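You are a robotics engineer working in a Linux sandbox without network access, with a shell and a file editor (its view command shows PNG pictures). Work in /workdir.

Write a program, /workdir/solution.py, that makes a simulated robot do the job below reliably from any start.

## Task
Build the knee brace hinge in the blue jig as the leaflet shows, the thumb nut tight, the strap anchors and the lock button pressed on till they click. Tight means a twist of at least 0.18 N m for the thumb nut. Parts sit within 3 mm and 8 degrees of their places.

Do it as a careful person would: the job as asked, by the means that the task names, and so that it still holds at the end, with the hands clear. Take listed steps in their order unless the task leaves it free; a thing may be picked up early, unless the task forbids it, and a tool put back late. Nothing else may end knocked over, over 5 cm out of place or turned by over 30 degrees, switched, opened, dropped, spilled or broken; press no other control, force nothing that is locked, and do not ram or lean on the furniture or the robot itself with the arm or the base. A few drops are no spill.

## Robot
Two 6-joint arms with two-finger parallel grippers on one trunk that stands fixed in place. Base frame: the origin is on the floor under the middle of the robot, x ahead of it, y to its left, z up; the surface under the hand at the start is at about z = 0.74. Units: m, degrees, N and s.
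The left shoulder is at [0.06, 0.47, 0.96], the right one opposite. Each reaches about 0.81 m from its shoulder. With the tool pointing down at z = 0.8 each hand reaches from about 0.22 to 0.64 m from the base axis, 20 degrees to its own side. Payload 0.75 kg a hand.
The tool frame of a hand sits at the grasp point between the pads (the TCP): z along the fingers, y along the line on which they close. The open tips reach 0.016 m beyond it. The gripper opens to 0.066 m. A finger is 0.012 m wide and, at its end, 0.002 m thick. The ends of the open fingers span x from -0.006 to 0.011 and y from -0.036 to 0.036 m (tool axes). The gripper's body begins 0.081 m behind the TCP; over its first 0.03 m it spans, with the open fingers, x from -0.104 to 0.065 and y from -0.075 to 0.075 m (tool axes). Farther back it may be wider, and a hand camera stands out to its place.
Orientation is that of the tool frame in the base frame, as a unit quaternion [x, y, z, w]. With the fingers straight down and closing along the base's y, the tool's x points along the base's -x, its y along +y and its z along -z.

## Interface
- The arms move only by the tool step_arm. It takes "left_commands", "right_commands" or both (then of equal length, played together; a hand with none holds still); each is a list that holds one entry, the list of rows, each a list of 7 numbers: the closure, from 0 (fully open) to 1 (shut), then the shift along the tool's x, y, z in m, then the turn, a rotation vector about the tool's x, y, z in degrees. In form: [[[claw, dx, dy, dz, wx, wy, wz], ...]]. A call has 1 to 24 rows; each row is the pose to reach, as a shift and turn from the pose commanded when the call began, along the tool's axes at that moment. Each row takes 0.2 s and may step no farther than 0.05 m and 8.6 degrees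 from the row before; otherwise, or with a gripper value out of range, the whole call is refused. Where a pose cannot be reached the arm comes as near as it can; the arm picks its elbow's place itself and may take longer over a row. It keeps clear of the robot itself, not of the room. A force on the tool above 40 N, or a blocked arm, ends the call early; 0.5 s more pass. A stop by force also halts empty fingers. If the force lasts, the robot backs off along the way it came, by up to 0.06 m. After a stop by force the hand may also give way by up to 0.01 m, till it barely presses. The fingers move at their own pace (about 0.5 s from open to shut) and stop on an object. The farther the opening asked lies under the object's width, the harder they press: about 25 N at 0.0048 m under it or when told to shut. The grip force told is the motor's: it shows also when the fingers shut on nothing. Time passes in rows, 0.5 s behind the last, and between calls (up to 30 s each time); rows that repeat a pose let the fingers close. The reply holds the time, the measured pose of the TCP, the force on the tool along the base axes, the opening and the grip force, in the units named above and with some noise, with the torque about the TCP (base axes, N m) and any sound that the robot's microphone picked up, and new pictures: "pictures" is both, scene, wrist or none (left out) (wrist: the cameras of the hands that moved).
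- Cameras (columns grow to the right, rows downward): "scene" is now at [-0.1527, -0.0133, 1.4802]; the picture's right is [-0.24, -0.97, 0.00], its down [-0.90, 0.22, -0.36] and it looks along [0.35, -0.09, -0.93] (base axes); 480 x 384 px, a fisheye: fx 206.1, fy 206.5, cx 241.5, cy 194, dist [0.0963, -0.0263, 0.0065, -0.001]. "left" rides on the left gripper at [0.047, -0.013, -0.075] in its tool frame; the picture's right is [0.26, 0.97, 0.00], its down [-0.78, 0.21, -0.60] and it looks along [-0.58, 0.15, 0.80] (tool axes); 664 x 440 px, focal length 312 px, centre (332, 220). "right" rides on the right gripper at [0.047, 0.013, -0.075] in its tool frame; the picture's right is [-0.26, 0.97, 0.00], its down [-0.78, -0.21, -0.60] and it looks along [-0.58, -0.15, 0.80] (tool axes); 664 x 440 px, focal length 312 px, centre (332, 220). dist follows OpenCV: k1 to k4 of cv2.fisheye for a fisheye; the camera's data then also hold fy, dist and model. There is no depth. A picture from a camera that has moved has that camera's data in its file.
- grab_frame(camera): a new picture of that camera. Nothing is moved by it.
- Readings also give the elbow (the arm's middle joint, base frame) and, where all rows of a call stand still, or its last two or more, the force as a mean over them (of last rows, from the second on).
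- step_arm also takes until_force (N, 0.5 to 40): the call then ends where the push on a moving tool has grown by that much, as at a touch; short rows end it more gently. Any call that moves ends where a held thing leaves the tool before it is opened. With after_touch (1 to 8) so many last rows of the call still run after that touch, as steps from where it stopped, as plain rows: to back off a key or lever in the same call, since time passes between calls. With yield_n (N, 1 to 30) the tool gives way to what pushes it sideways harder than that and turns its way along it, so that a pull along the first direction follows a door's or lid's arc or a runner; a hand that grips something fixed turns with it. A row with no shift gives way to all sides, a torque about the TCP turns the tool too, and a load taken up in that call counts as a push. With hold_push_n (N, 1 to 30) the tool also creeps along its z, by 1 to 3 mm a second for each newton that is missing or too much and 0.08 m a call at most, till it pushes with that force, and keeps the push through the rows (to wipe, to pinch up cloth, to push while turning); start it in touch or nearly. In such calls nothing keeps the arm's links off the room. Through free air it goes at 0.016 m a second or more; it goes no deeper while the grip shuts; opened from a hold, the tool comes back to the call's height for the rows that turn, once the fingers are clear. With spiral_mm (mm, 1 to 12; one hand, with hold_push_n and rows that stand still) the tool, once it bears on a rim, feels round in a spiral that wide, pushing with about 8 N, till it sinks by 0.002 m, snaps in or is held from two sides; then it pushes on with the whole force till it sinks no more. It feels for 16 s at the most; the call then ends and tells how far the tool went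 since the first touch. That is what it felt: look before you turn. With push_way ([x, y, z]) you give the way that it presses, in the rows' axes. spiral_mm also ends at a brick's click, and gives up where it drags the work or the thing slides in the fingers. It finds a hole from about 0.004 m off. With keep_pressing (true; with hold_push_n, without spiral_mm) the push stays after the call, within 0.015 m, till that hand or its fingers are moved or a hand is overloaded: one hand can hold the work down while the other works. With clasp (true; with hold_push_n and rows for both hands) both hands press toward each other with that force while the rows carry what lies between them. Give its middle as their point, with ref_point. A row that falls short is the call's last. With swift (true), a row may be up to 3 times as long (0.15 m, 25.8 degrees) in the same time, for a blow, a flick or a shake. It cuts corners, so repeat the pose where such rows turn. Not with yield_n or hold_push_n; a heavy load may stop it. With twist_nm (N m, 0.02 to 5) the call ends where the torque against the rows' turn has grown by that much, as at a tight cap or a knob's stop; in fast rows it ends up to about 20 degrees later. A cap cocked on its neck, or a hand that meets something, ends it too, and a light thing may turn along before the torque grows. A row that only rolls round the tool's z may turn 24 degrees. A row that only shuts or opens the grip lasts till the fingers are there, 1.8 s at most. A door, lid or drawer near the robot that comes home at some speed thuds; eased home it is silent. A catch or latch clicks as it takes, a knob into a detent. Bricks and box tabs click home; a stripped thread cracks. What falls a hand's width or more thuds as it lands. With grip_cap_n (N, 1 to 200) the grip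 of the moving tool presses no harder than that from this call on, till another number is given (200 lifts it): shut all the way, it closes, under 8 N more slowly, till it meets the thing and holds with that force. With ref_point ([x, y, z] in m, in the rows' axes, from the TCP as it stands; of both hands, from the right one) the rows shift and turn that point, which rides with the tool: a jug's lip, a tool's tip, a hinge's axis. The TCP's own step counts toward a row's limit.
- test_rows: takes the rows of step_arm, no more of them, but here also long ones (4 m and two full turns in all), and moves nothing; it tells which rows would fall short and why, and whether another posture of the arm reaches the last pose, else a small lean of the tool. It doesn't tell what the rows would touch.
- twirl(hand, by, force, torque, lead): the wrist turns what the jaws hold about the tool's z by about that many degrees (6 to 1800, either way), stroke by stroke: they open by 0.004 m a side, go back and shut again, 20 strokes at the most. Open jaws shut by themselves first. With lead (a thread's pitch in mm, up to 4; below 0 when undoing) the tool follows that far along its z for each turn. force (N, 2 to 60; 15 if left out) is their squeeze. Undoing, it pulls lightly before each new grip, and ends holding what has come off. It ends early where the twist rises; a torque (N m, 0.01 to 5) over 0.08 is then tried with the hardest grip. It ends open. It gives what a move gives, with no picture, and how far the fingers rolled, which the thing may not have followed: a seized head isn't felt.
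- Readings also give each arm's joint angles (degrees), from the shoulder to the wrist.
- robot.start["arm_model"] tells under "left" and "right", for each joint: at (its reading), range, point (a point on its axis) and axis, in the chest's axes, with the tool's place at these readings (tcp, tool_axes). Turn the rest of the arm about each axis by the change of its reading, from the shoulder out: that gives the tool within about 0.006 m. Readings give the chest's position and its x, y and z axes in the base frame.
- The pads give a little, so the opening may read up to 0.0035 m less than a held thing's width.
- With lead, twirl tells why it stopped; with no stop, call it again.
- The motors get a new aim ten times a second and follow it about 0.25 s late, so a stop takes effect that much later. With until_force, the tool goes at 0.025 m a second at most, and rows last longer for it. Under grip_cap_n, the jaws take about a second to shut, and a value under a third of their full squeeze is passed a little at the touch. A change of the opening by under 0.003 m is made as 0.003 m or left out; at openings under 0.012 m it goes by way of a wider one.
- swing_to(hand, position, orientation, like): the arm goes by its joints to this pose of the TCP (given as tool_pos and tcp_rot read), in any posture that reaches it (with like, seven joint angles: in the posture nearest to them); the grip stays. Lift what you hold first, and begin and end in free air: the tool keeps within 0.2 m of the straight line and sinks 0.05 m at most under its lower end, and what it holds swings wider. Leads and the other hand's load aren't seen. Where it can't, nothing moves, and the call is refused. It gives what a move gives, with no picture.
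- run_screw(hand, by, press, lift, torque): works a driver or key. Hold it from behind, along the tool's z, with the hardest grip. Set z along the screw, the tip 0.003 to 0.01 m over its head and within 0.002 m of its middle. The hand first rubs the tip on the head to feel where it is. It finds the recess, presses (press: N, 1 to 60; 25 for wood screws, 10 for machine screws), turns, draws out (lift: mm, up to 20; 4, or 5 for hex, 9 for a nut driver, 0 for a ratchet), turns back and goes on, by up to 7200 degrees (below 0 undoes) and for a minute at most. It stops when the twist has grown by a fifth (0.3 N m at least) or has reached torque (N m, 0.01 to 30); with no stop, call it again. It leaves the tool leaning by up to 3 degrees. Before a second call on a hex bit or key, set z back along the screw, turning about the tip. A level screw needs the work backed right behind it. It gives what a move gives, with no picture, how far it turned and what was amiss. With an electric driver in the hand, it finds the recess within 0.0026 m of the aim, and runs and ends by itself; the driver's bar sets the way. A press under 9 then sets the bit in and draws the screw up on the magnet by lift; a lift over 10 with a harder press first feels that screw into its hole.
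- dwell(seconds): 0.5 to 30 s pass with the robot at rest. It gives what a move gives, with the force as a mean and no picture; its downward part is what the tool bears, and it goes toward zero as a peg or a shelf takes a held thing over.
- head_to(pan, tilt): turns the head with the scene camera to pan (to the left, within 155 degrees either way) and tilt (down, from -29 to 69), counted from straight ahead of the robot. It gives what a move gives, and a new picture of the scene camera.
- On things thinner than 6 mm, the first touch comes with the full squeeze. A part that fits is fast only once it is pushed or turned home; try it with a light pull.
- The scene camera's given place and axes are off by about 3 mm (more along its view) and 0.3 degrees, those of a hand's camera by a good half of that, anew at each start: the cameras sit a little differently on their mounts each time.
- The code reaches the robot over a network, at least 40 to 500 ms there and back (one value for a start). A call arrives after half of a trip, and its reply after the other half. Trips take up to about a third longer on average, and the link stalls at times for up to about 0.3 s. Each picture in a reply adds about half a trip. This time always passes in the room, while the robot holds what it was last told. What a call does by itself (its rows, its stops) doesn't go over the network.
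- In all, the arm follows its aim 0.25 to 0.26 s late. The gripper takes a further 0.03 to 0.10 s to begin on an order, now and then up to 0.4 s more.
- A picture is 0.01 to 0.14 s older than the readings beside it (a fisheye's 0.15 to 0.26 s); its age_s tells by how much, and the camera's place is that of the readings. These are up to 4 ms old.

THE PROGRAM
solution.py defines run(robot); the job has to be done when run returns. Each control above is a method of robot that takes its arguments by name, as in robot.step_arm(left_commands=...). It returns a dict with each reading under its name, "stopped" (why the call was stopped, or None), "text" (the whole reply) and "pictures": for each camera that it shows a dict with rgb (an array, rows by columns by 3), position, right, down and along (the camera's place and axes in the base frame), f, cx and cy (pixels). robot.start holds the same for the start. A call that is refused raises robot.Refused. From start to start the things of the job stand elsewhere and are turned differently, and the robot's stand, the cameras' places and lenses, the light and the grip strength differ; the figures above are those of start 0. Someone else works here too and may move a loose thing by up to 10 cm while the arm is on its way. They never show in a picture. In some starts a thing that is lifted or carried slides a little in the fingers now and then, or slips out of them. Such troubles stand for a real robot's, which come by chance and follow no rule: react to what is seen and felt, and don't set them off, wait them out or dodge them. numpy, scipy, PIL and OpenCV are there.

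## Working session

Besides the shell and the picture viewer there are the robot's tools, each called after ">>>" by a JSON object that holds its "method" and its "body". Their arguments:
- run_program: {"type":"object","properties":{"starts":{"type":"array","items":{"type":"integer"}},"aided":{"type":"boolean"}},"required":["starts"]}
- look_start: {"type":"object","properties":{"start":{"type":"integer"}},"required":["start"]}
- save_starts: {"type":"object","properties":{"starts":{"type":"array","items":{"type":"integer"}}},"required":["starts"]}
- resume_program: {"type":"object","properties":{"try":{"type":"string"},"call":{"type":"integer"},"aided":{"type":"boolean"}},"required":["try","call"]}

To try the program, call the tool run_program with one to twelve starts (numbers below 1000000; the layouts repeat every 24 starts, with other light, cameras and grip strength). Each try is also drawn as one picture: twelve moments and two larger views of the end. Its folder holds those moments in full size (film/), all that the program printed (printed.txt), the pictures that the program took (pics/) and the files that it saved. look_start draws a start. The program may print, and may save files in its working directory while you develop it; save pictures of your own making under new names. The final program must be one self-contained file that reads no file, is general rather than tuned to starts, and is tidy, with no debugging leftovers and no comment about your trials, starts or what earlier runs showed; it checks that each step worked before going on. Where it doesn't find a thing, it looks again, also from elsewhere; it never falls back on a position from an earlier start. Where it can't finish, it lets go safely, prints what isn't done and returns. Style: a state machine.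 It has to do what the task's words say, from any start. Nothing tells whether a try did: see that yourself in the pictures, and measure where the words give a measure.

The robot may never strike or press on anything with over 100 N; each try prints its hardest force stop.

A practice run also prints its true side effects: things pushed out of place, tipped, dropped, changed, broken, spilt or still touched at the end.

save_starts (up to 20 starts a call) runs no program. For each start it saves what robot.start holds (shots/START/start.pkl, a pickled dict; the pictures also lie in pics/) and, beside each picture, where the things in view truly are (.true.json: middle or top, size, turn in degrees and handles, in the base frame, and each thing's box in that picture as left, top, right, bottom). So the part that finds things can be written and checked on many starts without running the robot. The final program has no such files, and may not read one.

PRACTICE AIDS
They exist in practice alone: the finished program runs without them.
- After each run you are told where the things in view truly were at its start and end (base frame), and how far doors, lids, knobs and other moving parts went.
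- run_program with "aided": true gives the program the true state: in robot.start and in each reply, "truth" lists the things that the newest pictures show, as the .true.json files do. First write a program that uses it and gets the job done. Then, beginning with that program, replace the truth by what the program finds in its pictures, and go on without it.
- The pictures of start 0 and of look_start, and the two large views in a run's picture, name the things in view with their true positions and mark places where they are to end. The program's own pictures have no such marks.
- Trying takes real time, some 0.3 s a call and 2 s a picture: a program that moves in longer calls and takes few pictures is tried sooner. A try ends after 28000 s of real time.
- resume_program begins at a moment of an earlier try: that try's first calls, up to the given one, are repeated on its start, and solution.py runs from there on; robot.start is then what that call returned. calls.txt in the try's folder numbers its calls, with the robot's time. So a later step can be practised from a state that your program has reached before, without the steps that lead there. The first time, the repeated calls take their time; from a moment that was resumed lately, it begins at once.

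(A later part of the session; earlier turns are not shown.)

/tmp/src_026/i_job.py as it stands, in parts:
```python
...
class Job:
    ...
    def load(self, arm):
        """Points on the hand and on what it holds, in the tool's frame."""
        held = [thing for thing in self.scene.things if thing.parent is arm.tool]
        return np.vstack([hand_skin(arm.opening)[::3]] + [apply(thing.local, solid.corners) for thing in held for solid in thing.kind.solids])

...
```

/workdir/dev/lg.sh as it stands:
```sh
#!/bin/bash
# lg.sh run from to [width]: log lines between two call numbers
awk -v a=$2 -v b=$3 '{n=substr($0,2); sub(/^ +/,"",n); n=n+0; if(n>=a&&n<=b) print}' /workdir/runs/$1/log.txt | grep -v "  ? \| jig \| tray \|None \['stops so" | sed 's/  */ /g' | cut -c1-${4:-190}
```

```bash
cd /workdir; dev/lg.sh 026_start2 270 340 210
```

```text
[271 473.1] right calf bar 0.98 n112 d [-0.4 0.1 -0.6 -0. -0.1 -0. ] s 2 | seen [415.7 244. 757.3] true [0.414, 0.15] foot 0.758 yaw -91.0 tilt 0
[272 476.5] hover: miss [-4.1 -1.7 10. ] [-0.1 0. 0.1] F [-4. 3. 1.] open 34.0
[273 476.5] right calf bar 0.99 n172 d [-0.3 0.6 1.4 0.2 0.2 0. ] s 11 | seen [415.5 244.4 759.3] true [0.414, 0.15] foot 0.758 yaw -91.0 tilt 0
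[274 478.3] glide: miss [-1.4 -0.8 6.3] [-0.1 -0.6 0.3] F [-4. 3. 2.] open 34.0
[275 479.5] glide: miss [-0.3 0.4 1.1] [-0. -0.5 0.2] F [-3. 3. 2.] open 34.0
[276 480.5] glide: miss [ 0.1 0.3 -0.5] [-0. -0.5 0.2] F [-4. 2. 2.] open 34.0
[276 480.5] grasp: miss [ 0.1 0.3 -0.5] [-0. -0.5 0.2] F [-4. 2. 2.] open 34.0
[277 482.1] opening 21.0 of 22
[278 484.1] == place step 9 cpu 17 at 04:12:46
[280 488.4] right hub 0.00 n0 d [0. 0. 0. 0. 0. 0.] s 0 | seen [590.9 11.8 762.4] true [0.599, 0.01] foot 0.762 yaw -91.0 tilt 0
[280 488.4] right cuff 0.98 n83 d [-0.8 0.3 0.2 -0.7 0.1 -0.2] s 9 | seen [593.3 -83.1 766.4] true [0.593, -0.085] foot 0.766 yaw 91.0 tilt 0
[280 488.4] right cuff 0.00 n0 d [0. 0. 0. 0. 0. 0.] s 0 | seen [ 593.1 -163.5 765.9] true [0.591, -0.165] foot 0.766 yaw -90.0 tilt 0
[280 488.4] right washer 0.00 n0 d [0. 0. 0. 0. 0. 0.] s 0 | seen [591.3 11.6 775.6] true [0.592, 0.01] foot 0.775 yaw -107.0 tilt 0
[280 488.4] right calf bar 0.77 n102 d [ 0.1 -0.3 1.2 0.4 -0.6 -0.1] s 1 | seen [594.5 -21.1 834.5] true [0.595, -0.114] foot 0.835 yaw -89.0 tilt 0
[281 491.6] hover: miss [-3.6 0.8 9.1] [-0. 0.1 0.2] F [-2. 5. 0.] open 21.0
[282 491.6] right hub 0.00 n0 d [0. 0. 0. 0. 0. 0.] s 0 | seen [590.9 11.8 762.4] true [0.599, 0.01] foot 0.762 yaw -91.0 tilt 0
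[282 491.6] right cuff 0.98 n104 d [-0.5 0.3 -0.2 -0.6 0.3 -0.1] s 8 | seen [593.1 -83. 766.2] true [0.593, -0.085] foot 0.766 yaw 91.0 tilt 0
[282 491.6] right cuff 0.00 n0 d [0. 0. 0. 0. 0. 0.] s 0 | seen [ 593.2 -163.5 765.9] true [0.591, -0.165] foot 0.766 yaw -90.0 tilt 0
[282 491.6] right washer 0.00 n0 d [0. 0. 0. 0. 0. 0.] s 0 | seen [591.3 11.6 775.6] true [0.592, 0.01] foot 0.775 yaw -107.0 tilt 0
[282 491.6] right calf bar 0.81 n115 d [ 0. -0. 0. -0. -0.3 -0. ] s 0 | seen [590.5 7.9 819.2] true [0.592, -0.085] foot 0.819 yaw -89.0 tilt 0
[283 493.6] glide: miss [-1.8 0.4 5.2] [-0.3 0.1 0.1] F [-2. 4. 1.] open 21.0
[284 494.9] glide: miss [-0.2 -0.7 1.3] [-0.3 0.1 0.1] F [-1. 3. 1.] open 21.0
[285 495.9] glide: miss [-0.2 -0.5 -1.2] [-0.2 0.1 -0. ] F [-2. 4. 1.] open 21.0
[286 497.2] sink 6.3: miss [ 1. -0.8 5.2] [-0.2 -0.2 0.1] F [-3. 4. 2.] open 21.0
[287 498.5] sink 5.2: miss [ 1.5 -0.8 4.5] [-0.2 -0.6 0. ] F [-2. 4. 1.] open 21.0
[288 498.5] right calf bar 0.72 n119 d [-0.5 -0.7 1.8 0.7 0.6 0.2] s 1 | seen [590.9 12.3 807.8] true [0.593, -0.08] foot 0.803 yaw -89.0 tilt 1
[288 498.5] entered 24 at 29.7 tilt 1.1: miss [0.8 0.1 5.7] [ 0.2 -1.1 0.2] F [-2. 4. 1.] open 21.0
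[291 503.2] right hub 0.00 n0 d [0. 0. 0. 0. 0. 0.] s 0 | seen [591. 11.9 762.4] true [0.599, 0.011] foot 0.762 yaw -91.0 tilt 0
[291 503.2] right cuff 0.98 n84 d [-0.2 0.2 -0.2 -0.4 -0.1 -0.1] s 1 | seen [593.2 -83. 766.3] true [0.593, -0.085] foot 0.766 yaw 91.0 tilt 0
[291 503.2] right cuff 0.00 n0 d [0. 0. 0. 0. 0. 0.] s 0 | seen [ 593.2 -163.4 765.9] true [0.591, -0.165] foot 0.766 yaw -90.0 tilt 0
[291 503.2] right washer 0.00 n0 d [0. 0. 0. 0. 0. 0.] s 0 | seen [591.3 11.6 775.5] true [0.592, 0.01] foot 0.775 yaw -106.0 tilt 0
[291 503.2] right calf bar 0.76 n102 d [ 0.3 0.1 0.4 0.2 -0. -0.1] s 0 | seen [594.6 -20.1 833.7] true [0.595, -0.113] foot 0.831 yaw -89.0 tilt 1
[292 506.3] hover: miss [-3. 0.5 12.6] [-0. -0.2 0. ] F [-1. 4. 1.] open 21.0
[293 506.3] right hub 0.00 n0 d [0. 0. 0. 0. 0. 0.] s 0 | seen [591. 11.9 762.4] true [0.599, 0.011] foot 0.762 yaw -91.0 tilt 0
[293 506.3] right cuff 0.98 n105 d [-0.1 0.3 -0.2 -0.4 0.1 -0.1] s 2 | seen [593.1 -82.8 766.3] true [0.593, -0.085] foot 0.766 yaw 91.0 tilt 0
[293 506.3] right cuff 0.00 n0 d [0. 0. 0. 0. 0. 0.] s 0 | seen [ 593.2 -163.4 765.9] true [0.591, -0.165] foot 0.766 yaw -90.0 tilt 0
[293 506.3] right washer 0.00 n0 d [0. 0. 0. 0. 0. 0.] s 0 | seen [591.3 11.6 775.5] true [0.592, 0.01] foot 0.775 yaw -106.0 tilt 0
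[293 506.3] right calf bar 0.80 n115 d [ 0.1 0.2 -0. 0. -0.1 -0. ] s 0 | seen [590.8 8.4 822.1] true [0.592, -0.084] foot 0.821 yaw -89.0 tilt 0
[294 508.2] glide: miss [-2. -0. 7.1] [ 0.1 -0.2 -0. ] F [-1. 4. 0.] open 21.0
[295 509.6] glide: miss [-0.8 0.6 2.5] [ 0.1 -0.1 0.1] F [-2. 4. 1.] open 21.0
[296 510.6] glide: miss [-0.2 0.2 1.6] [-0. -0.1 0.1] F [-1. 5. -0.] open 21.0
[297 511.8] glide: miss [0.1 0.1 0.4] [ 0.1 -0.2 0.1] F [-1. 4. -0.] open 21.0
[298 513.3] sink 7.9: miss [ 0.6 -0.3 0.3] [ 0. -0.1 0. ] F [-2. 4. 1.] open 21.0
[299 513.3] right calf bar 0.83 n137 d [ 0.3 1.4 0.9 0.6 0.3 -0.1] s 3 | seen [591.4 12.9 803. ] true [0.592, -0.082] foot 0.801 yaw -89.0 tilt 0
[299 513.3] entered 24 at 25.0 tilt 0.8: miss [ 1.7 -0.4 1. ] [ 0.3 -0.7 -0.1] F [-2. 4. 1.] open 21.0
[300 516.2] sink 22.2: miss [ 2.5 -1.1 14.1] [-0.1 -1. 0.1] F [-4. 7. 4.] open 21.0
[301 518.0] sink 14.1: miss [ 2.6 -1.2 14.1] [-0.1 -1. 0.1] F [-2. 4. 3.] open 21.0
[302 519.9] sink 14.1: miss [ 2.7 -1.4 14.1] [-0.1 -1. 0.1] F [-2. 5. 3.] open 21.0
[303 519.9] right calf bar 0.91 n152 d [ 0.1 -0.1 -0.6 -0.3 -0.1 -0.1] s 0 | seen [592.7 13.7 794.4] true [0.594, -0.08] foot 0.792 yaw -89.0 tilt 1
[303 519.9] entered 3 at 16.4 tilt 0.8: miss [ 2.6 -1.6 13.6] [-0.2 -0.7 0. ] F [-2. 5. 3.] open 21.0
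[306 525.0] right hub 0.00 n0 d [0. 0. 0. 0. 0. 0.] s 0 | seen [591.1 12. 762.4] true [0.6, 0.011] foot 0.762 yaw -91.0 tilt 0
[306 525.0] right cuff 0.97 n78 d [ 0. 0. -0.1 -0.2 -0.1 -0. ] s 0 | seen [593.3 -82.9 766.2] true [0.593, -0.085] foot 0.766 yaw 91.0 tilt 0
[306 525.0] right cuff 0.00 n0 d [0. 0. 0. 0. 0. 0.] s 0 | seen [ 593.3 -163.4 765.9] true [0.591, -0.165] foot 0.766 yaw -90.0 tilt 0
[306 525.0] right washer 0.00 n0 d [0. 0. 0. 0. 0. 0.] s 0 | seen [591.4 11.7 775.5] true [0.592, 0.011] foot 0.775 yaw -106.0 tilt 0
[306 525.0] right calf bar 0.76 n103 d [-0.1 -0.9 -0.6 -0.4 -0.4 0.1] s 1 | seen [591.2 -21.1 832.1] true [0.592, -0.114] foot 0.832 yaw -89.0 tilt 0
[307 528.0] hover: miss [-2.3 0.8 9.8] [0. 0. 0.1] F [-2. 5. 0.] open 21.0
[308 528.0] right hub 0.00 n0 d [0. 0. 0. 0. 0. 0.] s 0 | seen [591. 12. 762.4] true [0.6, 0.011] foot 0.762 yaw -91.0 tilt 0
[308 528.0] right cuff 0.97 n109 d [-0.1 0.2 -0.2 -0.3 0.1 0. ] s 1 | seen [593.2 -82.7 766.1] true [0.593, -0.085] foot 0.766 yaw 91.0 tilt 0
[308 528.0] right cuff 0.00 n0 d [0. 0. 0. 0. 0. 0.] s 0 | seen [ 593.3 -163.4 765.9] true [0.591, -0.165] foot 0.766 yaw -90.0 tilt 0
[308 528.0] right washer 0.00 n0 d [0. 0. 0. 0. 0. 0.] s 0 | seen [591.4 11.7 775.5] true [0.592, 0.011] foot 0.775 yaw -106.0 tilt 0
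[308 528.0] right calf bar 0.75 n112 d [-0.2 -0.2 -0. -0.1 0.2 0. ] s 0 | seen [590.5 7.4 819.3] true [0.592, -0.086] foot 0.819 yaw -89.0 tilt 0
[309 530.1] glide: miss [-0.8 0.1 5. ] [ 0.1 0.2 -0.1] F [-3. 4. -0.] open 21.0
[310 531.5] glide: miss [-0.2 -0.2 2.2] [-0. 0.1 -0. ] F [-0. 4. 0.] open 21.0
[311 532.5] glide: miss [-0.4 -0.3 0.1] [ 0.2 0.1 -0.1] F [-2. 4. 0.] open 21.0
[312 534.0] sink 7.6: miss [ 0.5 -0.1 -0.1] [ 0.2 -0.1 -0.1] F [-2. 4. 0.] open 21.0
[313 534.0] right calf bar 0.82 n136 d [ 0.3 1.2 0.4 0.4 0.1 -0.1] s 2 | seen [591.4 11.2 801.6] true [0.592, -0.083] foot 0.801 yaw -89.0 tilt 0
[313 534.0] entered 24 at 23.6 tilt 0.4: miss [ 1.3 -0.3 -0.4] [ 0.3 -0.3 -0.2] F [-2. 4. 0.] open 21.0
[314 536.8] sink 20.8: miss [ 2.2 -1.7 10.9] [-0.3 -0.6 -0.1] F [-2. 3. 3.] open 21.0
[315 538.5] sink 10.9: miss [ 2.3 -1.6 10. ] [-0.2 -0.5 -0.1] F [-1. 5. 4.] open 21.0
[316 539.9] sink 10.0: miss [ 2.4 -1.7 9.9] [-0.2 -0.5 -0.1] F [-2. 4. 3.] open 21.0
[317 539.9] right calf bar 0.49 n85 d [-1. -2.3 -4.5 -2.3 0.1 0.4] s 4 | seen [591.6 10. 786.5] true [0.594, -0.082] foot 0.783 yaw -89.0 tilt 3
[317 539.9] entered 3 at 13.0 tilt 0.5: miss [ 2.4 -1.5 10.2] [-0.2 -0.5 -0.1] F [-2. 4. 3.] open 21.0
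[320 545.1] right hub 0.00 n0 d [0. 0. 0. 0. 0. 0.] s 0 | seen [591.1 12. 762.4] true [0.6, 0.01] foot 0.762 yaw -92.0 tilt 0
[320 545.1] right cuff 0.98 n81 d [ 0. -0. 0. -0.2 -0.1 -0. ] s 0 | seen [593.3 -82.8 766.2] true [0.593, -0.085] foot 0.766 yaw 91.0 tilt 0
[320 545.1] right cuff 0.00 n0 d [0. 0. 0. 0. 0. 0.] s 0 | seen [ 593.3 -163.4 765.9] true [0.591, -0.165] foot 0.766 yaw -90.0 tilt 0
[320 545.1] right washer 0.00 n0 d [0. 0. 0. 0. 0. 0.] s 0 | seen [591.4 11.7 775.5] true [0.592, 0.011] foot 0.775 yaw -106.0 tilt 0
[320 545.1] right calf bar 0.77 n98 d [-0.2 -1.4 -7.6 -3.6 -0.9 0.1] s 3 | seen [593.8 -24.2 822.4] true [0.595, -0.117] foot 0.821 yaw -89.0 tilt 4
[321 548.3] hover: miss [-1.9 0. 9.6] [-0.1 0. 0. ] F [-2. 4. -0.] open 21.0
[322 548.3] right hub 0.00 n0 d [0. 0. 0. 0. 0. 0.] s 0 | seen [591.1 12. 762.4] true [0.6, 0.01] foot 0.762 yaw -92.0 tilt 0
[322 548.3] right cuff 0.98 n83 d [-0. -0. 0.2 -0.3 0.1 0.1] s 1 | seen [593.3 -82.7 766.4] true [0.593, -0.085] foot 0.766 yaw 91.0 tilt 0
[322 548.3] right cuff 0.00 n0 d [0. 0. 0. 0. 0. 0.] s 0 | seen [ 593.4 -163.3 765.9] true [0.591, -0.165] foot 0.766 yaw -90.0 tilt 0
[322 548.3] right washer 0.00 n0 d [0. 0. 0. 0. 0. 0.] s 0 | seen [591.4 11.7 775.5] true [0.592, 0.011] foot 0.775 yaw -106.0 tilt 0
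[322 548.3] right calf bar 0.73 n95 d [ 0.1 0.4 -0.3 -0.1 -0. -0. ] s 1 | seen [591.7 11.6 819.2] true [0.592, -0.082] foot 0.819 yaw -89.0 tilt 1
[323 550.3] glide: miss [-0.9 -1.3 6. ] [-0.3 -0.3 -0.5] F [-1. 4. 1.] open 21.0
[324 551.6] glide: miss [ 0.6 -1.7 5.1] [-0.7 -0.4 -0.3] F [-0. 1. -0.] open 21.0
[325 552.8] glide: miss [ 0.7 -1.4 -0.2] [-0.7 -0.4 -0.4] F [1. 1. 0.] open 21.0
[326 555.2] hover: miss [-1.3 1.4 8.7] [-0.3 -0. 0. ] F [-2. 6. 0.] open 21.0
[327 556.5] glide: miss [-1.2 1.8 3.6] [-0.2 0.2 0.2] F [-2. 4. 0.] open 21.0
[328 557.5] glide: miss [-0.4 0.2 3.3] [-0.4 -0.1 0.2] F [-3. 5. 0.] open 21.0
[329 558.6] glide: miss [-0.3 0.5 2.2] [-0.3 -0.1 0.3] F [-2. 5. 1.] open 21.0
[330 559.6] glide: miss [-0.5 0.7 0. ] [-0.2 0. 0.3] F [-2. 6. 0.] open 21.0
[331 561.9] hover: miss [-2.4 2.2 9.8] [0. 0.3 0. ] F [-1. 5. -0.] open 21.0
[332 561.9] right hub 0.00 n0 d [0. 0. 0. 0. 0. 0.] s 0 | seen [591.2 12.1 762.4] true [0.6, 0.01] foot 0.762 yaw -92.0 tilt 0
[332 561.9] right cuff 0.97 n84 d [ 0. 0. 0.1 -0.1 0. -0.2] s 0 | seen [593.4 -82.6 766.3] true [0.593, -0.085] foot 0.766 yaw 91.0 tilt 0
[332 561.9] right cuff 0.00 n0 d [0. 0. 0. 0. 0. 0.] s 0 | seen [ 593.4 -163.3 765.9] true [0.591, -0.165] foot 0.766 yaw -90.0 tilt 0
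[332 561.9] right washer 0.00 n0 d [0. 0. 0. 0. 0. 0.] s 0 | seen [591.5 11.8 775.5] true [0.592, 0.011] foot 0.775 yaw -106.0 tilt 0
[332 561.9] right calf bar 0.69 n93 d [ 0.1 0.2 0.1 0.1 -0.1 -0. ] s 0 | seen [589.2 10.8 819.8] true [0.59, -0.083] foot 0.819 yaw -89.0 tilt 1
[333 563.9] glide: miss [-1.6 1. 5.9] [-0. 0. -0.2] F [-2. 5. 0.] open 21.0
[334 565.2] glide: miss [-0.1 -0.4 1.1] [-0.1 -0. -0.2] F [-1. 4. 0.] open 21.0
[335 566.3] glide: miss [ 0.1 -0.4 -0.5] [-0.1 -0. -0.2] F [-3. 4. 1.] open 21.0
[336 567.8] sink 7.0: miss [ 1.2 -1.6 5.3] [-0.6 -0.3 -0.2] F [-1. 2. 1.] open 21.0
[337 569.0] sink 5.3: miss [ 1.4 -1.6 4.2] [-0.5 -0.4 -0.1] F [-2. 2. 2.] open 21.0
[338 569.0] right calf bar 0.84 n135 d [-0.3 0.2 3.3 1.5 0.7 0.1] s 1 | seen [592.3 14.5 809.1] true [0.594, -0.08] foot 0.804 yaw -89.0 tilt 1
[338 569.0] entered 24 at 31.1 tilt 1.8: miss [ 1.5 -1.2 7.1] [ 0.2 -1.8 0.1] F [-2. 2. 2.] open 21.0
```

```bash
cd /workdir; dev/lg.sh 026_start0 405 500 210
```

```text
[405 548.0] right calf bar 0.98 n111 d [-0.2 0.2 -0.4 -0. -0.1 0.1] s 1 | seen [406.8 249.9 757.5] true [0.4, 0.157] foot 0.758 yaw -93.0 tilt 0
[406 550.6] hover: miss [-2.8 -1. 9.1] [0. 0.2 0. ] F [-4. 3. 1.] open 33.9
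[407 550.6] right calf bar 0.98 n168 d [-0.2 0.6 1.3 0.3 0.2 0.1] s 10 | seen [406.5 250.2 759.2] true [0.4, 0.157] foot 0.758 yaw -93.0 tilt 0
[408 552.2] glide: miss [-1.2 0.1 4.4] [ 0.2 -0.5 0. ] F [-5. 2. 2.] open 33.9
[409 553.2] glide: miss [-0.6 0.1 -0.4] [ 0.3 -0.5 -0.1] F [-4. 2. 2.] open 33.9
[409 553.2] grasp: miss [-0.6 0.1 -0.4] [ 0.3 -0.5 -0.1] F [-4. 2. 2.] open 33.9
[410 554.4] opening 21.0 of 22
[411 556.0] == place step 9 cpu 22 at 04:16:09
[413 560.1] right hub 0.00 n0 d [0. 0. 0. 0. 0. 0.] s 0 | seen [594. 8.9 762. ] true [0.601, 0.01] foot 0.762 yaw -91.0 tilt 0
[413 560.1] right cuff 0.98 n79 d [-0.6 0.1 0.4 -0.4 -0. -0. ] s 6 | seen [592.5 -86.4 766.4] true [0.592, -0.086] foot 0.766 yaw -90.0 tilt 0
[413 560.1] right cuff 0.00 n0 d [0. 0. 0. 0. 0. 0.] s 0 | seen [ 592.7 -166.7 766. ] true [0.591, -0.166] foot 0.766 yaw -90.0 tilt 0
[413 560.1] right washer 0.00 n0 d [0. 0. 0. 0. 0. 0.] s 0 | seen [594.2 8.6 775.7] true [0.594, 0.01] foot 0.775 yaw -107.0 tilt 0
[413 560.1] right calf bar 0.76 n103 d [-0.3 0.1 1.5 0.5 -0.1 0.1] s 1 | seen [594.1 -22.6 834.5] true [0.592, -0.113] foot 0.834 yaw -91.0 tilt 0
[414 562.6] hover: miss [-2.2 -0.7 8.9] [-0.2 -0.2 0. ] F [ 0. -1. 0.] open 21.0
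[415 562.6] right hub 0.00 n0 d [0. 0. 0. 0. 0. 0.] s 0 | seen [594. 9. 762.] true [0.601, 0.01] foot 0.762 yaw -91.0 tilt 0
[415 562.6] right cuff 0.97 n100 d [-0.5 0.4 -0.1 -0.3 0.4 0.1] s 7 | seen [592.3 -86. 766.3] true [0.592, -0.086] foot 0.766 yaw -90.0 tilt 0
[415 562.6] right cuff 0.00 n0 d [0. 0. 0. 0. 0. 0.] s 0 | seen [ 592.9 -166.5 766. ] true [0.591, -0.166] foot 0.766 yaw -90.0 tilt 0
[415 562.6] right washer 0.00 n0 d [0. 0. 0. 0. 0. 0.] s 0 | seen [594.3 8.7 775.7] true [0.594, 0.01] foot 0.775 yaw -107.0 tilt 0
[415 562.6] right calf bar 0.75 n109 d [-0.1 0.1 0.1 0. -0. 0. ] s 0 | seen [594.4 6.1 818.6] true [0.593, -0.084] foot 0.817 yaw -90.0 tilt 0
[416 565.0] hover: miss [-1.7 -2.2 9. ] [-0.1 0.1 -0.3] F [ 0. -1. -0.] open 21.0
[417 566.0] glide: miss [-0.4 -1. 4.4] [-0.1 0.1 -0.3] F [-0. -1. -0.] open 21.0
[418 567.0] glide: miss [-0.7 -0.4 -0.6] [-0.1 0.1 -0.3] F [ 1. -1. -0.] open 21.0
[419 569.1] hover: miss [-1.7 -0.6 6.3] [0.2 0.2 0. ] F [-2. 1. -0.] open 21.0
[420 569.1] right hub 0.00 n0 d [0. 0. 0. 0. 0. 0.] s 0 | seen [594.1 9. 762. ] true [0.601, 0.01] foot 0.762 yaw -91.0 tilt 0
[420 569.1] right cuff 0.97 n104 d [-0.3 0.1 0.2 -0.2 0.2 0.2] s 3 | seen [592.3 -86.2 766.6] true [0.592, -0.086] foot 0.766 yaw -90.0 tilt 0
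[420 569.1] right cuff 0.00 n0 d [0. 0. 0. 0. 0. 0.] s 0 | seen [ 592.9 -166.5 766. ] true [0.591, -0.166] foot 0.766 yaw -90.0 tilt 0
[420 569.1] right washer 0.00 n0 d [0. 0. 0. 0. 0. 0.] s 0 | seen [594.4 8.8 775.7] true [0.594, 0.01] foot 0.775 yaw -107.0 tilt 0
[420 569.1] right calf bar 0.79 n125 d [ 0.5 0.6 0.6 0.3 0.3 -0.2] s 5 | seen [595. 7.4 816.3] true [0.593, -0.084] foot 0.815 yaw -91.0 tilt 0
[421 570.6] glide: miss [-0.8 -1.7 4.8] [-0.1 0. -0. ] F [0. 0. 0.] open 21.0
[422 571.6] glide: miss [ 0.7 -0.4 0.3] [-0.1 0. -0.1] F [ 0. -1. 1.] open 21.0
[423 572.9] sink 7.8: miss [ 1.6 -0.9 3.4] [-0.2 -0.4 -0.1] F [-0. -0. 2.] open 21.0
[424 573.7] sink 3.4: miss [ 1.7 -0.8 2.2] [-0.2 -0.4 -0.1] F [ 0. -0. 3.] open 21.0
[425 574.5] sink 2.2: miss [ 1.8 -0.8 2. ] [-0.2 -0.4 -0.1] F [-0. 0. 2.] open 21.0
[426 575.3] sink 2.0: miss [ 1.8 -0.8 0.9] [-0.2 -0.4 -0.1] F [-1. -1. 1.] open 21.0
[427 575.3] right calf bar 0.77 n126 d [ 0.2 0.9 6.1 2.8 -1. -0.1] s 4 | seen [595.3 11.4 808.7] true [0.593, -0.081] foot 0.798 yaw -91.0 tilt 3
[427 575.3] entered 24 at 30.7 tilt 3.3: miss [ 2.7 -1.1 6.7] [-1.1 -3.1 -0.3] F [-1. -1. 1.] open 21.0
[430 579.3] right hub 0.00 n0 d [0. 0. 0. 0. 0. 0.] s 0 | seen [594.1 9.1 762. ] true [0.601, 0.01] foot 0.762 yaw -91.0 tilt 0
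[430 579.3] right cuff 0.97 n74 d [-0. 0.1 -0.1 -0.2 -0.2 0. ] s 0 | seen [592.5 -86.1 766.4] true [0.592, -0.086] foot 0.766 yaw -90.0 tilt 0
[430 579.3] right cuff 0.85 n11 d [-1.1 0.2 -0.4 0. 0.2 -0.1] s 5 | seen [ 591.9 -166.3 765.6] true [0.591, -0.166] foot 0.766 yaw -90.0 tilt 0
[430 579.3] right washer 0.00 n0 d [0. 0. 0. 0. 0. 0.] s 0 | seen [594.4 8.8 775.7] true [0.594, 0.01] foot 0.775 yaw -107.0 tilt 0
[430 579.3] right calf bar 0.68 n96 d [-0.6 -0.1 -0.4 -0.2 0.5 0.2] s 0 | seen [595.2 -25.4 833.7] true [0.593, -0.117] foot 0.834 yaw -91.0 tilt 1
[431 581.9] hover: miss [-2.6 2.1 9. ] [-0.1 0. 0. ] F [-2. 5. 1.] open 21.0
[432 581.9] right hub 0.00 n0 d [0. 0. 0. 0. 0. 0.] s 0 | seen [594.1 9.1 762. ] true [0.601, 0.01] foot 0.762 yaw -91.0 tilt 0
[432 581.9] right cuff 0.98 n128 d [-0. 0. 0.1 -0.2 -0.1 0. ] s 0 | seen [592.6 -86.2 766.5] true [0.592, -0.086] foot 0.766 yaw -90.0 tilt 0
[432 581.9] right cuff 0.90 n18 d [ 0.7 0.4 0.9 -2.2 2.6 0.3] s 0 | seen [ 592.7 -166. 766.9] true [0.591, -0.166] foot 0.766 yaw -90.0 tilt 0
[432 581.9] right washer 0.00 n0 d [0. 0. 0. 0. 0. 0.] s 0 | seen [594.4 8.8 775.7] true [0.594, 0.01] foot 0.775 yaw -107.0 tilt 0
[432 581.9] right calf bar 0.79 n127 d [ 0.4 -0.3 0.8 0.3 0.1 -0.2] s 5 | seen [592.6 5.2 819.1] true [0.59, -0.086] foot 0.818 yaw -91.0 tilt 0
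[433 583.3] glide: miss [-1.8 1.3 4.5] [ 0.1 0. -0.1] F [-2. 5. 0.] open 21.0
[434 584.3] glide: miss [-0.2 0.3 0.4] [ 0.1 0. -0.1] F [-2. 6. 1.] open 21.0
[435 585.5] sink 7.9: miss [ 0.4 -0.1 0.5] [ 0. -0. -0.3] F [-2. 3. 1.] open 21.0
[436 585.5] right calf bar 0.78 n129 d [ 0.1 -0. 0.1 0. -0.5 -0. ] s 0 | seen [594.4 8.7 802.7] true [0.592, -0.083] foot 0.802 yaw -91.0 tilt 0
[436 585.5] entered 24 at 24.6 tilt 0.5: miss [ 0.5 -0.2 0.6] [-0.5 -0.1 -0.3] F [-2. 3. 1.] open 21.0
[437 588.0] sink 23.1: miss [ 1.8 -0.8 9.4] [-1. -0.3 -0. ] F [-2. 2. 3.] open 21.0
[438 589.2] sink 9.4: miss [ 1.5 -1. 5.6] [-0.8 -0.3 -0.1] F [-1. 2. 1.] open 21.0
[439 590.2] sink 5.6: miss [ 1.6 -1.2 2.8] [-0.8 -0.3 -0.2] F [-2. 2. 3.] open 21.0
[440 591.1] sink 2.8: miss [ 1.6 -1.4 2.8] [-1. -0.3 -0.2] F [-2. 1. 4.] open 21.0
[441 591.9] sink 2.8: miss [ 1.7 -1.2 2.3] [-0.8 -0.3 -0.2] F [-2. 3. 3.] open 21.0
[442 591.9] right calf bar 0.95 n117 d [-1.4 1.5 3.9 2.1 0.4 0.7] s 3 | seen [594.1 11.2 785.7] true [0.593, -0.082] foot 0.778 yaw -90.0 tilt 2
[442 591.9] entered 2 at 7.8 tilt 2.4: miss [2.7 0.2 6.2] [-0.4 -2.4 0.4] F [-2. 3. 3.] open 21.0
[445 596.4] right hub 0.00 n0 d [0. 0. 0. 0. 0. 0.] s 0 | seen [594.1 9.1 762. ] true [0.6, 0.01] foot 0.762 yaw -92.0 tilt 0
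[445 596.4] right cuff 0.96 n80 d [-0. 1.2 -0.3 -0.1 0.1 -0.1] s 3 | seen [592.5 -84.9 766.2] true [0.592, -0.085] foot 0.766 yaw -90.0 tilt 0
[445 596.4] right cuff 0.90 n19 d [-0.3 0.6 0. -0. 0. 0. ] s 1 | seen [ 591.9 -165.6 765.9] true [0.591, -0.165] foot 0.766 yaw -90.0 tilt 0
[445 596.4] right washer 0.00 n0 d [0. 0. 0. 0. 0. 0.] s 0 | seen [594.5 8.9 775.7] true [0.593, 0.01] foot 0.775 yaw -107.0 tilt 0
[445 596.4] right calf bar 0.64 n108 d [ 0.3 -0.1 -0.5 -0.2 -0.6 -0.1] s 0 | seen [593.4 -22.2 829.4] true [0.591, -0.115] foot 0.83 yaw -91.0 tilt 0
[446 598.8] hover: miss [-1.5 2.3 11. ] [-0.1 0.2 0.1] F [-0. 2. 1.] open 21.0
[447 598.8] right hub 0.00 n0 d [0. 0. 0. 0. 0. 0.] s 0 | seen [594.2 9.2 762. ] true [0.6, 0.01] foot 0.762 yaw -92.0 tilt 0
[447 598.8] right cuff 0.99 n137 d [ 0.1 0.1 0. -0.2 -0. -0.2] s 1 | seen [592.6 -85.2 766.5] true [0.592, -0.085] foot 0.766 yaw -90.0 tilt 0
[447 598.8] right cuff 0.80 n20 d [ 0.4 0. 0.1 0.1 0.2 -0.2] s 1 | seen [ 592.3 -165.6 766. ] true [0.591, -0.165] foot 0.766 yaw -90.0 tilt 0
[447 598.8] right washer 0.00 n0 d [0. 0. 0. 0. 0. 0.] s 0 | seen [594.5 8.9 775.7] true [0.593, 0.01] foot 0.775 yaw -107.0 tilt 0
[447 598.8] right calf bar 0.70 n119 d [ 0.1 0.1 0. 0. -0. -0.1] s 0 | seen [591.5 5.7 820.4] true [0.589, -0.087] foot 0.82 yaw -91.0 tilt 1
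[448 600.2] glide: miss [-1.1 2.8 5.4] [0.1 0.2 0.2] F [-2. 4. 1.] open 21.0
[449 601.2] glide: miss [0.2 0.4 0.8] [-0.1 0.2 0.1] F [-2. 5. -0.] open 21.0
[450 602.5] sink 8.3: miss [ 1.1 -1.6 6.2] [-0.5 -0. 0. ] F [-1. 2. 0.] open 21.0
[451 603.5] sink 6.2: miss [ 2.1 -2. 5. ] [-0.6 -0.3 0.1] F [-1. 2. 2.] open 21.0
[452 603.5] right calf bar 0.70 n121 d [-0. -0.3 0.7 0.3 0.5 -0. ] s 0 | seen [596.4 8.7 807.7] true [0.594, -0.084] foot 0.807 yaw -91.0 tilt 1
[452 603.5] entered 24 at 29.7 tilt 0.6: miss [ 1.8 -2.1 5.7] [-0.2 -0.5 0. ] F [-1. 2. 2.] open 21.0
[455 607.3] right hub 0.00 n0 d [0. 0. 0. 0. 0. 0.] s 0 | seen [594.2 9.2 762. ] true [0.6, 0.01] foot 0.762 yaw -92.0 tilt 0
[455 607.3] right cuff 0.96 n81 d [-0.1 0.4 -0.3 -0.1 0. -0. ] s 1 | seen [592.5 -84.8 766.1] true [0.592, -0.085] foot 0.766 yaw -90.0 tilt 0
[455 607.3] right cuff 0.90 n18 d [-0.2 0.2 -0.1 0. -0. 0. ] s 0 | seen [ 592. -165.4 765.9] true [0.591, -0.165] foot 0.766 yaw -90.0 tilt 0
[455 607.3] right washer 0.00 n0 d [0. 0. 0. 0. 0. 0.] s 0 | seen [594.5 8.9 775.7] true [0.593, 0.01] foot 0.775 yaw -107.0 tilt 0
[455 607.3] right calf bar 0.64 n105 d [ 0.3 0.1 0.3 0.1 -0.3 -0.1] s 0 | seen [595.5 -22.3 831.7] true [0.592, -0.115] foot 0.832 yaw -91.0 tilt 0
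[456 609.9] hover: miss [-0.6 2.4 10.8] [-0.1 -0.3 0.1] F [-3. 5. 0.] open 21.0
[457 609.9] right hub 0.00 n0 d [0. 0. 0. 0. 0. 0.] s 0 | seen [594.2 9.2 762. ] true [0.6, 0.01] foot 0.762 yaw -92.0 tilt 0
[457 609.9] right cuff 0.97 n150 d [ 0.1 0.1 0. -0.1 -0.1 -0.1] s 1 | seen [592.7 -84.9 766.4] true [0.592, -0.085] foot 0.766 yaw -90.0 tilt 0
[457 609.9] right cuff 0.89 n16 d [ 0.6 0.6 0.9 -2.5 2.1 0.6] s 1 | seen [ 592.6 -164.8 766.9] true [0.591, -0.165] foot 0.766 yaw -90.0 tilt 0
[457 609.9] right washer 0.00 n0 d [0. 0. 0. 0. 0. 0.] s 0 | seen [594.5 8.9 775.7] true [0.593, 0.01] foot 0.775 yaw -107.0 tilt 0
[457 609.9] right calf bar 0.68 n119 d [-0.2 0.1 0.1 0.1 -0.2 0.1] s 0 | seen [591.6 9.5 820.3] true [0.589, -0.084] foot 0.82 yaw -91.0 tilt 0
[458 611.3] glide: miss [-0.3 1.5 5.9] [-0.2 -0.2 0.1] F [-2. 5. 0.] open 21.0
[459 612.4] glide: miss [0.5 1.1 1. ] [-0. -0.2 0.2] F [-2. 5. 1.] open 21.0
[460 613.2] glide: miss [ 0.5 0.7 -0. ] [-0. -0.2 0.2] F [-2. 5. 0.] open 21.0
[461 615.2] hover: miss [-0.3 1.6 11.8] [-0.1 -0.3 -0.2] F [-1. 3. -0.] open 21.0
[462 616.4] glide: miss [-0.3 1.7 5.4] [ 0.1 -0.2 -0.1] F [-2. 5. 0.] open 21.0
[463 617.4] glide: miss [0.5 1.3 1.1] [ 0.1 -0.3 0. ] F [-2. 5. 1.] open 21.0
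[464 618.2] glide: miss [0.5 1.4 0. ] [ 0.2 -0.2 0.1] F [-3. 4. 1.] open 21.0
[465 620.2] hover: miss [-0.1 1.8 8.3] [ 0.1 -0.2 -0.1] F [-3. 5. 1.] open 21.0
[466 620.2] right hub 0.00 n0 d [0. 0. 0. 0. 0. 0.] s 0 | seen [594.2 9.2 762. ] true [0.6, 0.01] foot 0.762 yaw -92.0 tilt 0
[466 620.2] right cuff 0.97 n149 d [ 0.1 -0. 0. -0. -0. -0.1] s 0 | seen [592.7 -85. 766.4] true [0.592, -0.085] foot 0.766 yaw -90.0 tilt 0
[466 620.2] right cuff 0.79 n19 d [ 0.3 0.1 -0.1 -0.1 0.2 -0.1] s 1 | seen [ 592.5 -165. 765.7] true [0.591, -0.165] foot 0.766 yaw -90.0 tilt 0
[466 620.2] right washer 0.00 n0 d [0. 0. 0. 0. 0. 0.] s 0 | seen [594.5 9. 775.7] true [0.593, 0.01] foot 0.775 yaw -107.0 tilt 0
[466 620.2] right calf bar 0.69 n120 d [-0.1 0.1 -0.1 -0. -0. 0. ] s 0 | seen [592. 10.3 817.8] true [0.59, -0.083] foot 0.818 yaw -91.0 tilt 0
[467 622.7] hover: miss [ 0.4 2. 11.7] [ 0.1 -0.1 -0. ] F [-1. 5. 0.] open 21.0
[468 624.5] hover: miss [-0.2 1.9 10.5] [ 0. 0.1 -0.2] F [-3. 4. 0.] open 21.0
[469 625.5] glide: miss [-0.4 2.4 5.6] [ 0.2 0.2 -0.1] F [-2. 5. 1.] open 21.0
[470 626.6] glide: miss [0.5 0.6 0.8] [ 0.2 0.3 -0.2] F [-2. 5. -0.] open 21.0
[471 627.8] sink 8.3: miss [ 1.8 -0.6 5.6] [-0.4 -0.1 -0.1] F [-1. 2. 1.] open 21.0
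[472 628.8] sink 5.6: miss [ 2.1 -0.6 2.6] [-0.3 -0.2 -0.1] F [-3. 2. 2.] open 21.0
[473 629.6] sink 2.6: miss [ 1.9 -0.6 1.6] [-0.3 -0.2 -0.1] F [-2. 4. 2.] open 21.0
[474 630.4] sink 1.6: miss [ 2.2 -0.6 0.7] [-0.3 -0.2 -0.1] F [-1. 5. 2.] open 21.0
[475 630.4] right calf bar 0.76 n133 d [-0.4 -0.4 4.8 2.1 -0.1 0.1] s 3 | seen [594.7 11.7 807.6] true [0.592, -0.081] foot 0.8 yaw -91.0 tilt 2
[475 630.4] entered 24 at 29.5 tilt 2.3: miss [ 1.6 -0.3 5.5] [-0.3 -2.3 -0. ] F [-1. 5. 2.] open 21.0
[478 634.2] right hub 0.00 n0 d [0. 0. 0. 0. 0. 0.] s 0 | seen [594.2 9.2 762. ] true [0.6, 0.011] foot 0.762 yaw -92.0 tilt 0
[478 634.2] right cuff 0.96 n75 d [-0.1 0.3 -0.4 -0.1 0. -0. ] s 1 | seen [592.5 -84.6 766. ] true [0.592, -0.085] foot 0.766 yaw -90.0 tilt 0
[478 634.2] right cuff 0.95 n39 d [ 0.4 -0. -0.3 -0.1 0.3 0. ] s 1 | seen [ 592.8 -165. 765.5] true [0.591, -0.165] foot 0.766 yaw -90.0 tilt 0
[478 634.2] right washer 0.00 n0 d [0. 0. 0. 0. 0. 0.] s 0 | seen [594.5 9. 775.7] true [0.593, 0.01] foot 0.775 yaw -107.0 tilt 0
[478 634.2] right calf bar 0.71 n124 d [-0. 0.4 -0. 0.1 -0.3 0. ] s 0 | seen [593.8 -21. 830.9] true [0.592, -0.114] foot 0.831 yaw -91.0 tilt 0
[479 636.6] hover: miss [ 0.2 3.6 10. ] [0.3 0. 0.3] F [-2. 3. 0.] open 21.0
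[480 636.6] right hub 0.00 n0 d [0. 0. 0. 0. 0. 0.] s 0 | seen [594.2 9.3 762. ] true [0.6, 0.011] foot 0.762 yaw -92.0 tilt 0
[480 636.6] right cuff 0.97 n147 d [ 0.2 -0. -0. -0. -0. -0. ] s 1 | seen [592.7 -84.8 766.2] true [0.592, -0.085] foot 0.766 yaw -90.0 tilt 0
[480 636.6] right cuff 0.82 n23 d [ 0.1 0.2 -0.3 -0.1 0.2 0. ] s 0 | seen [ 592.8 -164.9 765.4] true [0.591, -0.165] foot 0.766 yaw -90.0 tilt 0
[480 636.6] right washer 0.00 n0 d [0. 0. 0. 0. 0. 0.] s 0 | seen [594.5 9. 775.7] true [0.593, 0.01] foot 0.775 yaw -107.0 tilt 0
[480 636.6] right calf bar 0.69 n123 d [ 0.1 -0.2 -0. -0.1 0.2 -0.1] s 0 | seen [589.3 8.8 819.3] true [0.587, -0.084] foot 0.82 yaw -90.0 tilt 0
[481 638.8] hover: miss [-0.9 5. 6.9] [0.3 0.2 0.2] F [-2. 4. -0.] open 21.0
[482 641.0] hover: miss [ 0.1 -0.3 11.9] [-0.5 -0.4 -0.2] F [ 0. 0. -0.] open 21.0
[483 641.0] right hub 0.00 n0 d [0. 0. 0. 0. 0. 0.] s 0 | seen [594.2 9.3 762. ] true [0.6, 0.011] foot 0.762 yaw -92.0 tilt 0
[483 641.0] right cuff 0.97 n151 d [ 0.1 0. 0.1 -0. -0. -0.1] s 0 | seen [592.7 -84.8 766.3] true [0.592, -0.085] foot 0.766 yaw -90.0 tilt 0
[483 641.0] right cuff 0.75 n15 d [ 0.1 0.2 -0.3 -0.1 0.2 0. ] s 0 | seen [ 592.8 -164.8 765.2] true [0.591, -0.165] foot 0.766 yaw -90.0 tilt 0
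[483 641.0] right washer 0.00 n0 d [0. 0. 0. 0. 0. 0.] s 0 | seen [594.5 9. 775.7] true [0.593, 0.01] foot 0.775 yaw -107.0 tilt 0
[483 641.0] right calf bar 0.69 n123 d [ 0.1 0. -0. -0. -0.1 -0. ] s 0 | seen [593. 8.6 821.3] true [0.59, -0.084] foot 0.821 yaw -91.0 tilt 1
[484 642.4] glide: miss [ 0.3 -0.4 8. ] [-0.6 -0.3 -0.3] F [-0. 0. 1.] open 21.0
[485 643.4] glide: miss [ 0.3 -0.9 2.6] [-0.7 -0.4 -0.4] F [-0. -1. 0.] open 21.0
[486 644.2] glide: miss [ 0.4 -0.7 1.7] [-0.7 -0.4 -0.4] F [-1. -1. 0.] open 21.0
[487 645.1] glide: miss [ 0.6 -0.9 1.6] [-0.8 -0.5 -0.4] F [-0. -0. 1.] open 21.0
[488 645.9] glide: miss [ 0.4 -0.7 -1.5] [-0.7 -0.4 -0.4] F [-0. -1. 1.] open 21.0
[489 647.9] hover: miss [-1.6 3. 1.4] [ 0.4 0.2 -0.3] F [-0. 1. 0.] open 21.0
[490 648.8] glide: miss [-1.1 2.2 2.8] [ 0.2 0. -0.2] F [-3. 5. 0.] open 21.0
[491 649.6] glide: miss [-0.5 0.8 3.4] [-0. -0. -0.2] F [-2. 4. -1.] open 21.0
[492 650.4] glide: miss [-0.3 1.4 3.1] [ 0.1 -0.1 -0.1] F [-3. 4. 0.] open 21.0
[493 651.2] glide: miss [0.3 0.4 1.2] [-0. 0. -0.] F [-2. 5. -0.] open 21.0
[494 652.0] glide: miss [0.6 0.5 0.6] [-0. 0. -0.1] F [-2. 5. -0.] open 21.0
[495 653.2] sink 8.1: miss [ 1.6 -1.7 5.2] [-0.6 -0.4 -0.1] F [-0. 0. 2.] open 21.0
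[496 654.3] sink 5.2: miss [ 1.8 -1.8 0.2] [-0.6 -0.2 -0.1] F [-0. 1. 1.] open 21.0
[497 654.3] right calf bar 0.73 n132 d [ 0.2 -0.7 0.1 -0.1 0.4 -0.1] s 1 | seen [595. 9.5 802.5] true [0.592, -0.083] foot 0.802 yaw -91.0 tilt 0
[497 654.3] entered 24 at 24.4 tilt 0.3: miss [ 1. -2. 0.4] [-0.3 -0.2 -0.3] F [-0. 1. 1.] open 21.0
[498 656.8] sink 22.9: miss [ 1.7 -2.3 8. ] [-0.3 -0.5 -0.3] F [-0. 1. 2.] open 21.0
[499 658.0] sink 8.0: miss [ 1.6 -2.5 4.2] [-0.2 -0.4 -0.3] F [-1. -0. 1.] open 21.0
[500 659.1] sink 4.2: miss [ 1.6 -2.4 2.3] [-0.4 -0.4 -0.3] F [-2. 0. 4.] open 21.0
```

```bash
cd /workdir; for s in 2 4 6 9; do echo start $s; grep -n "sits cuff" -B3 runs/026_start$s/log.txt | grep "cuff" | sed 's/  */ /g' | cut -c1-200; done; python3 - <<'E'
import pickle,numpy as np
for s in (2,4,6,9):
    C=pickle.load(open(f'/workdir/runs/026_start{s}/calls.pkl','rb'))
    for n,_,_,r in C[150:200]:
        T=r.get('truth'); T=T.get('things',T) if isinstance(T,dict) else T
        J=[t for t in T or [] if 'jig' in t['name']]
        if J: print(s,J[0]); break
E
```

```text
start 2
104-[ 43 84.5] left cuff 0.98 n192 d [ 0.8 0.1 -0.1 -0.1 -0.3 0.2] s 2 | seen [591.9 117.4 758.9] true [0.591, 0.115] foot 0.759 yaw 90.0 tilt 0
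105:[ 43 84.5] sits cuff [ 0.7 0. -0. ] tilt 0.2 turned 0.2
139-[ 66 122.1] left cuff 0.99 n197 d [ 1. -0.1 -0.1 -0.2 -0.4 0. ] s 3 | seen [591.8 207.2 758.9] true [0.592, 0.205] foot 0.759 yaw -90.0 tilt 0
140:[ 66 122.1] sits cuff [ 0.9 -0.1 -0. ] tilt 0.3 turned 0.1
173-[ 94 179.1] right cuff 0.99 n203 d [ 1.8 0.5 0.1 0.1 -0.4 0.8] s 8 | seen [593.3 -82.7 766.1] true [0.593, -0.085] foot 0.766 yaw 91.0 tilt 0
174:[ 94 179.1] sits cuff [1.6 0.4 0.1] tilt 0.3 turned 0.8
210-[118 217.9] right cuff 0.99 n172 d [ 0.7 0.3 -0.3 0.1 -0.4 -0.1] s 2 | seen [ 592.5 -163. 765.7] true [0.591, -0.165] foot 0.766 yaw -90.0 tilt 0
211:[118 217.9] sits cuff [ 0.5 0.3 -0.1] tilt 0.3 turned 0.1
start 4
104-[ 44 74.8] left cuff 0.99 n200 d [ 0.6 0.7 -0.1 -0.2 -0.4 -0. ] s 3 | seen [591.9 116.9 758.9] true [0.591, 0.115] foot 0.759 yaw 90.0 tilt 0
105:[ 44 74.8] sits cuff [ 0.5 0.6 -0.1] tilt 0.3 turned 0.0
140-[ 68 105.9] left cuff 0.99 n203 d [ 0.6 0.3 -0.1 -0.1 -0.4 0.2] s 2 | seen [591.6 206.4 758.9] true [0.592, 0.205] foot 0.759 yaw -90.0 tilt 0
141:[ 68 105.9] sits cuff [ 0.5 0.3 -0. ] tilt 0.3 turned 0.2
176-[ 93 143.6] right cuff 0.98 n206 d [ 0.2 0.4 -0.1 -0.7 -0.5 -0.6] s 6 | seen [593.4 -82. 765.9] true [0.591, -0.085] foot 0.766 yaw -90.0 tilt 0
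177:[ 93 143.6] sits cuff [ 0.2 0.4 -0. ] tilt 0.7 turned 0.6
212-[121 179.7] right cuff 0.99 n165 d [ 1.9 0.7 -0.2 0. -0.4 -0.3] s 8 | seen [ 596.1 -161.1 765.8] true [0.593, -0.165] foot 0.766 yaw -90.0 tilt 0
213:[121 179.7] sits cuff [ 1.7 0.7 -0. ] tilt 0.2 turned 0.3
start 6
116-[ 40 74.6] left cuff 0.98 n185 d [ 0.6 -0.4 -0.2 -0.1 -0.3 -0.6] s 2 | seen [597.6 112.2 758.8] true [0.592, 0.114] foot 0.759 yaw -91.0 tilt 0
117:[ 40 74.6] sits cuff [ 0.5 -0.4 -0.1] tilt 0.2 turned 0.6
148-[ 64 113.1] left cuff 0.99 n209 d [ 0.5 0.2 -0.5 -0.2 -0.4 -0.5] s 2 | seen [598.3 202.6 758.5] true [0.591, 0.205] foot 0.759 yaw -90.0 tilt 0
149:[ 64 113.1] sits cuff [ 0.3 0.2 -0.2] tilt 0.3 turned 0.4
184-[ 94 172.1] right cuff 0.98 n194 d [ 0.8 -0.5 -0.2 0.1 -0.5 0.2] s 3 | seen [596.5 -88.5 765.8] true [0.591, -0.086] foot 0.766 yaw 90.0 tilt 0
185:[ 94 172.1] sits cuff [ 0.6 -0.5 -0.1] tilt 0.4 turned 0.2
218-[117 212.0] right cuff 0.99 n182 d [ 1.6 0.6 -0.2 0.1 -0.5 0.1] s 7 | seen [ 596.7 -167.4 765.8] true [0.592, -0.165] foot 0.766 yaw -90.0 tilt 0
219:[117 212.0] sits cuff [ 1.4 0.6 -0.1] tilt 0.4 turned 0.0
start 9
116-[ 48 65.8] left cuff 0.98 n189 d [ 1.8 -0.4 -0.2 -0.1 -0.2 -0.4] s 6 | seen [589.9 115.7 758.8] true [0.593, 0.115] foot 0.759 yaw -90.0 tilt 0
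117:[ 48 65.8] sits cuff [ 1.6 -0.4 -0.1] tilt 0.1 turned 0.4
148-[ 72 96.7] left cuff 0.99 n202 d [ 0.9 0.3 -0.2 -0.2 -0.3 -0.2] s 2 | seen [588.5 206.3 758.8] true [0.592, 0.205] foot 0.759 yaw -90.0 tilt 0
149:[ 72 96.7] sits cuff [ 0.7 0.2 -0. ] tilt 0.2 turned 0.1
190-[101 137.4] right cuff 0.93 n220 d [ 0.1 -0.1 -0.1 -0.7 -0.6 -0.1] s 5 | seen [588.4 -84.3 766. ] true [0.591, -0.086] foot 0.766 yaw -90.0 tilt 0
191:[101 137.4] sits cuff [ 0.1 -0.1 -0. ] tilt 0.7 turned 0.0
234-[132 174.9] right cuff 0.99 n188 d [ 1.7 0.6 -0. 0.1 -0.5 0.2] s 7 | seen [ 590.3 -163.3 766. ] true [0.593, -0.165] foot 0.766 yaw -90.0 tilt 0
235:[132 174.9] sits cuff [1.5 0.6 0.1] tilt 0.4 turned 0.2
```

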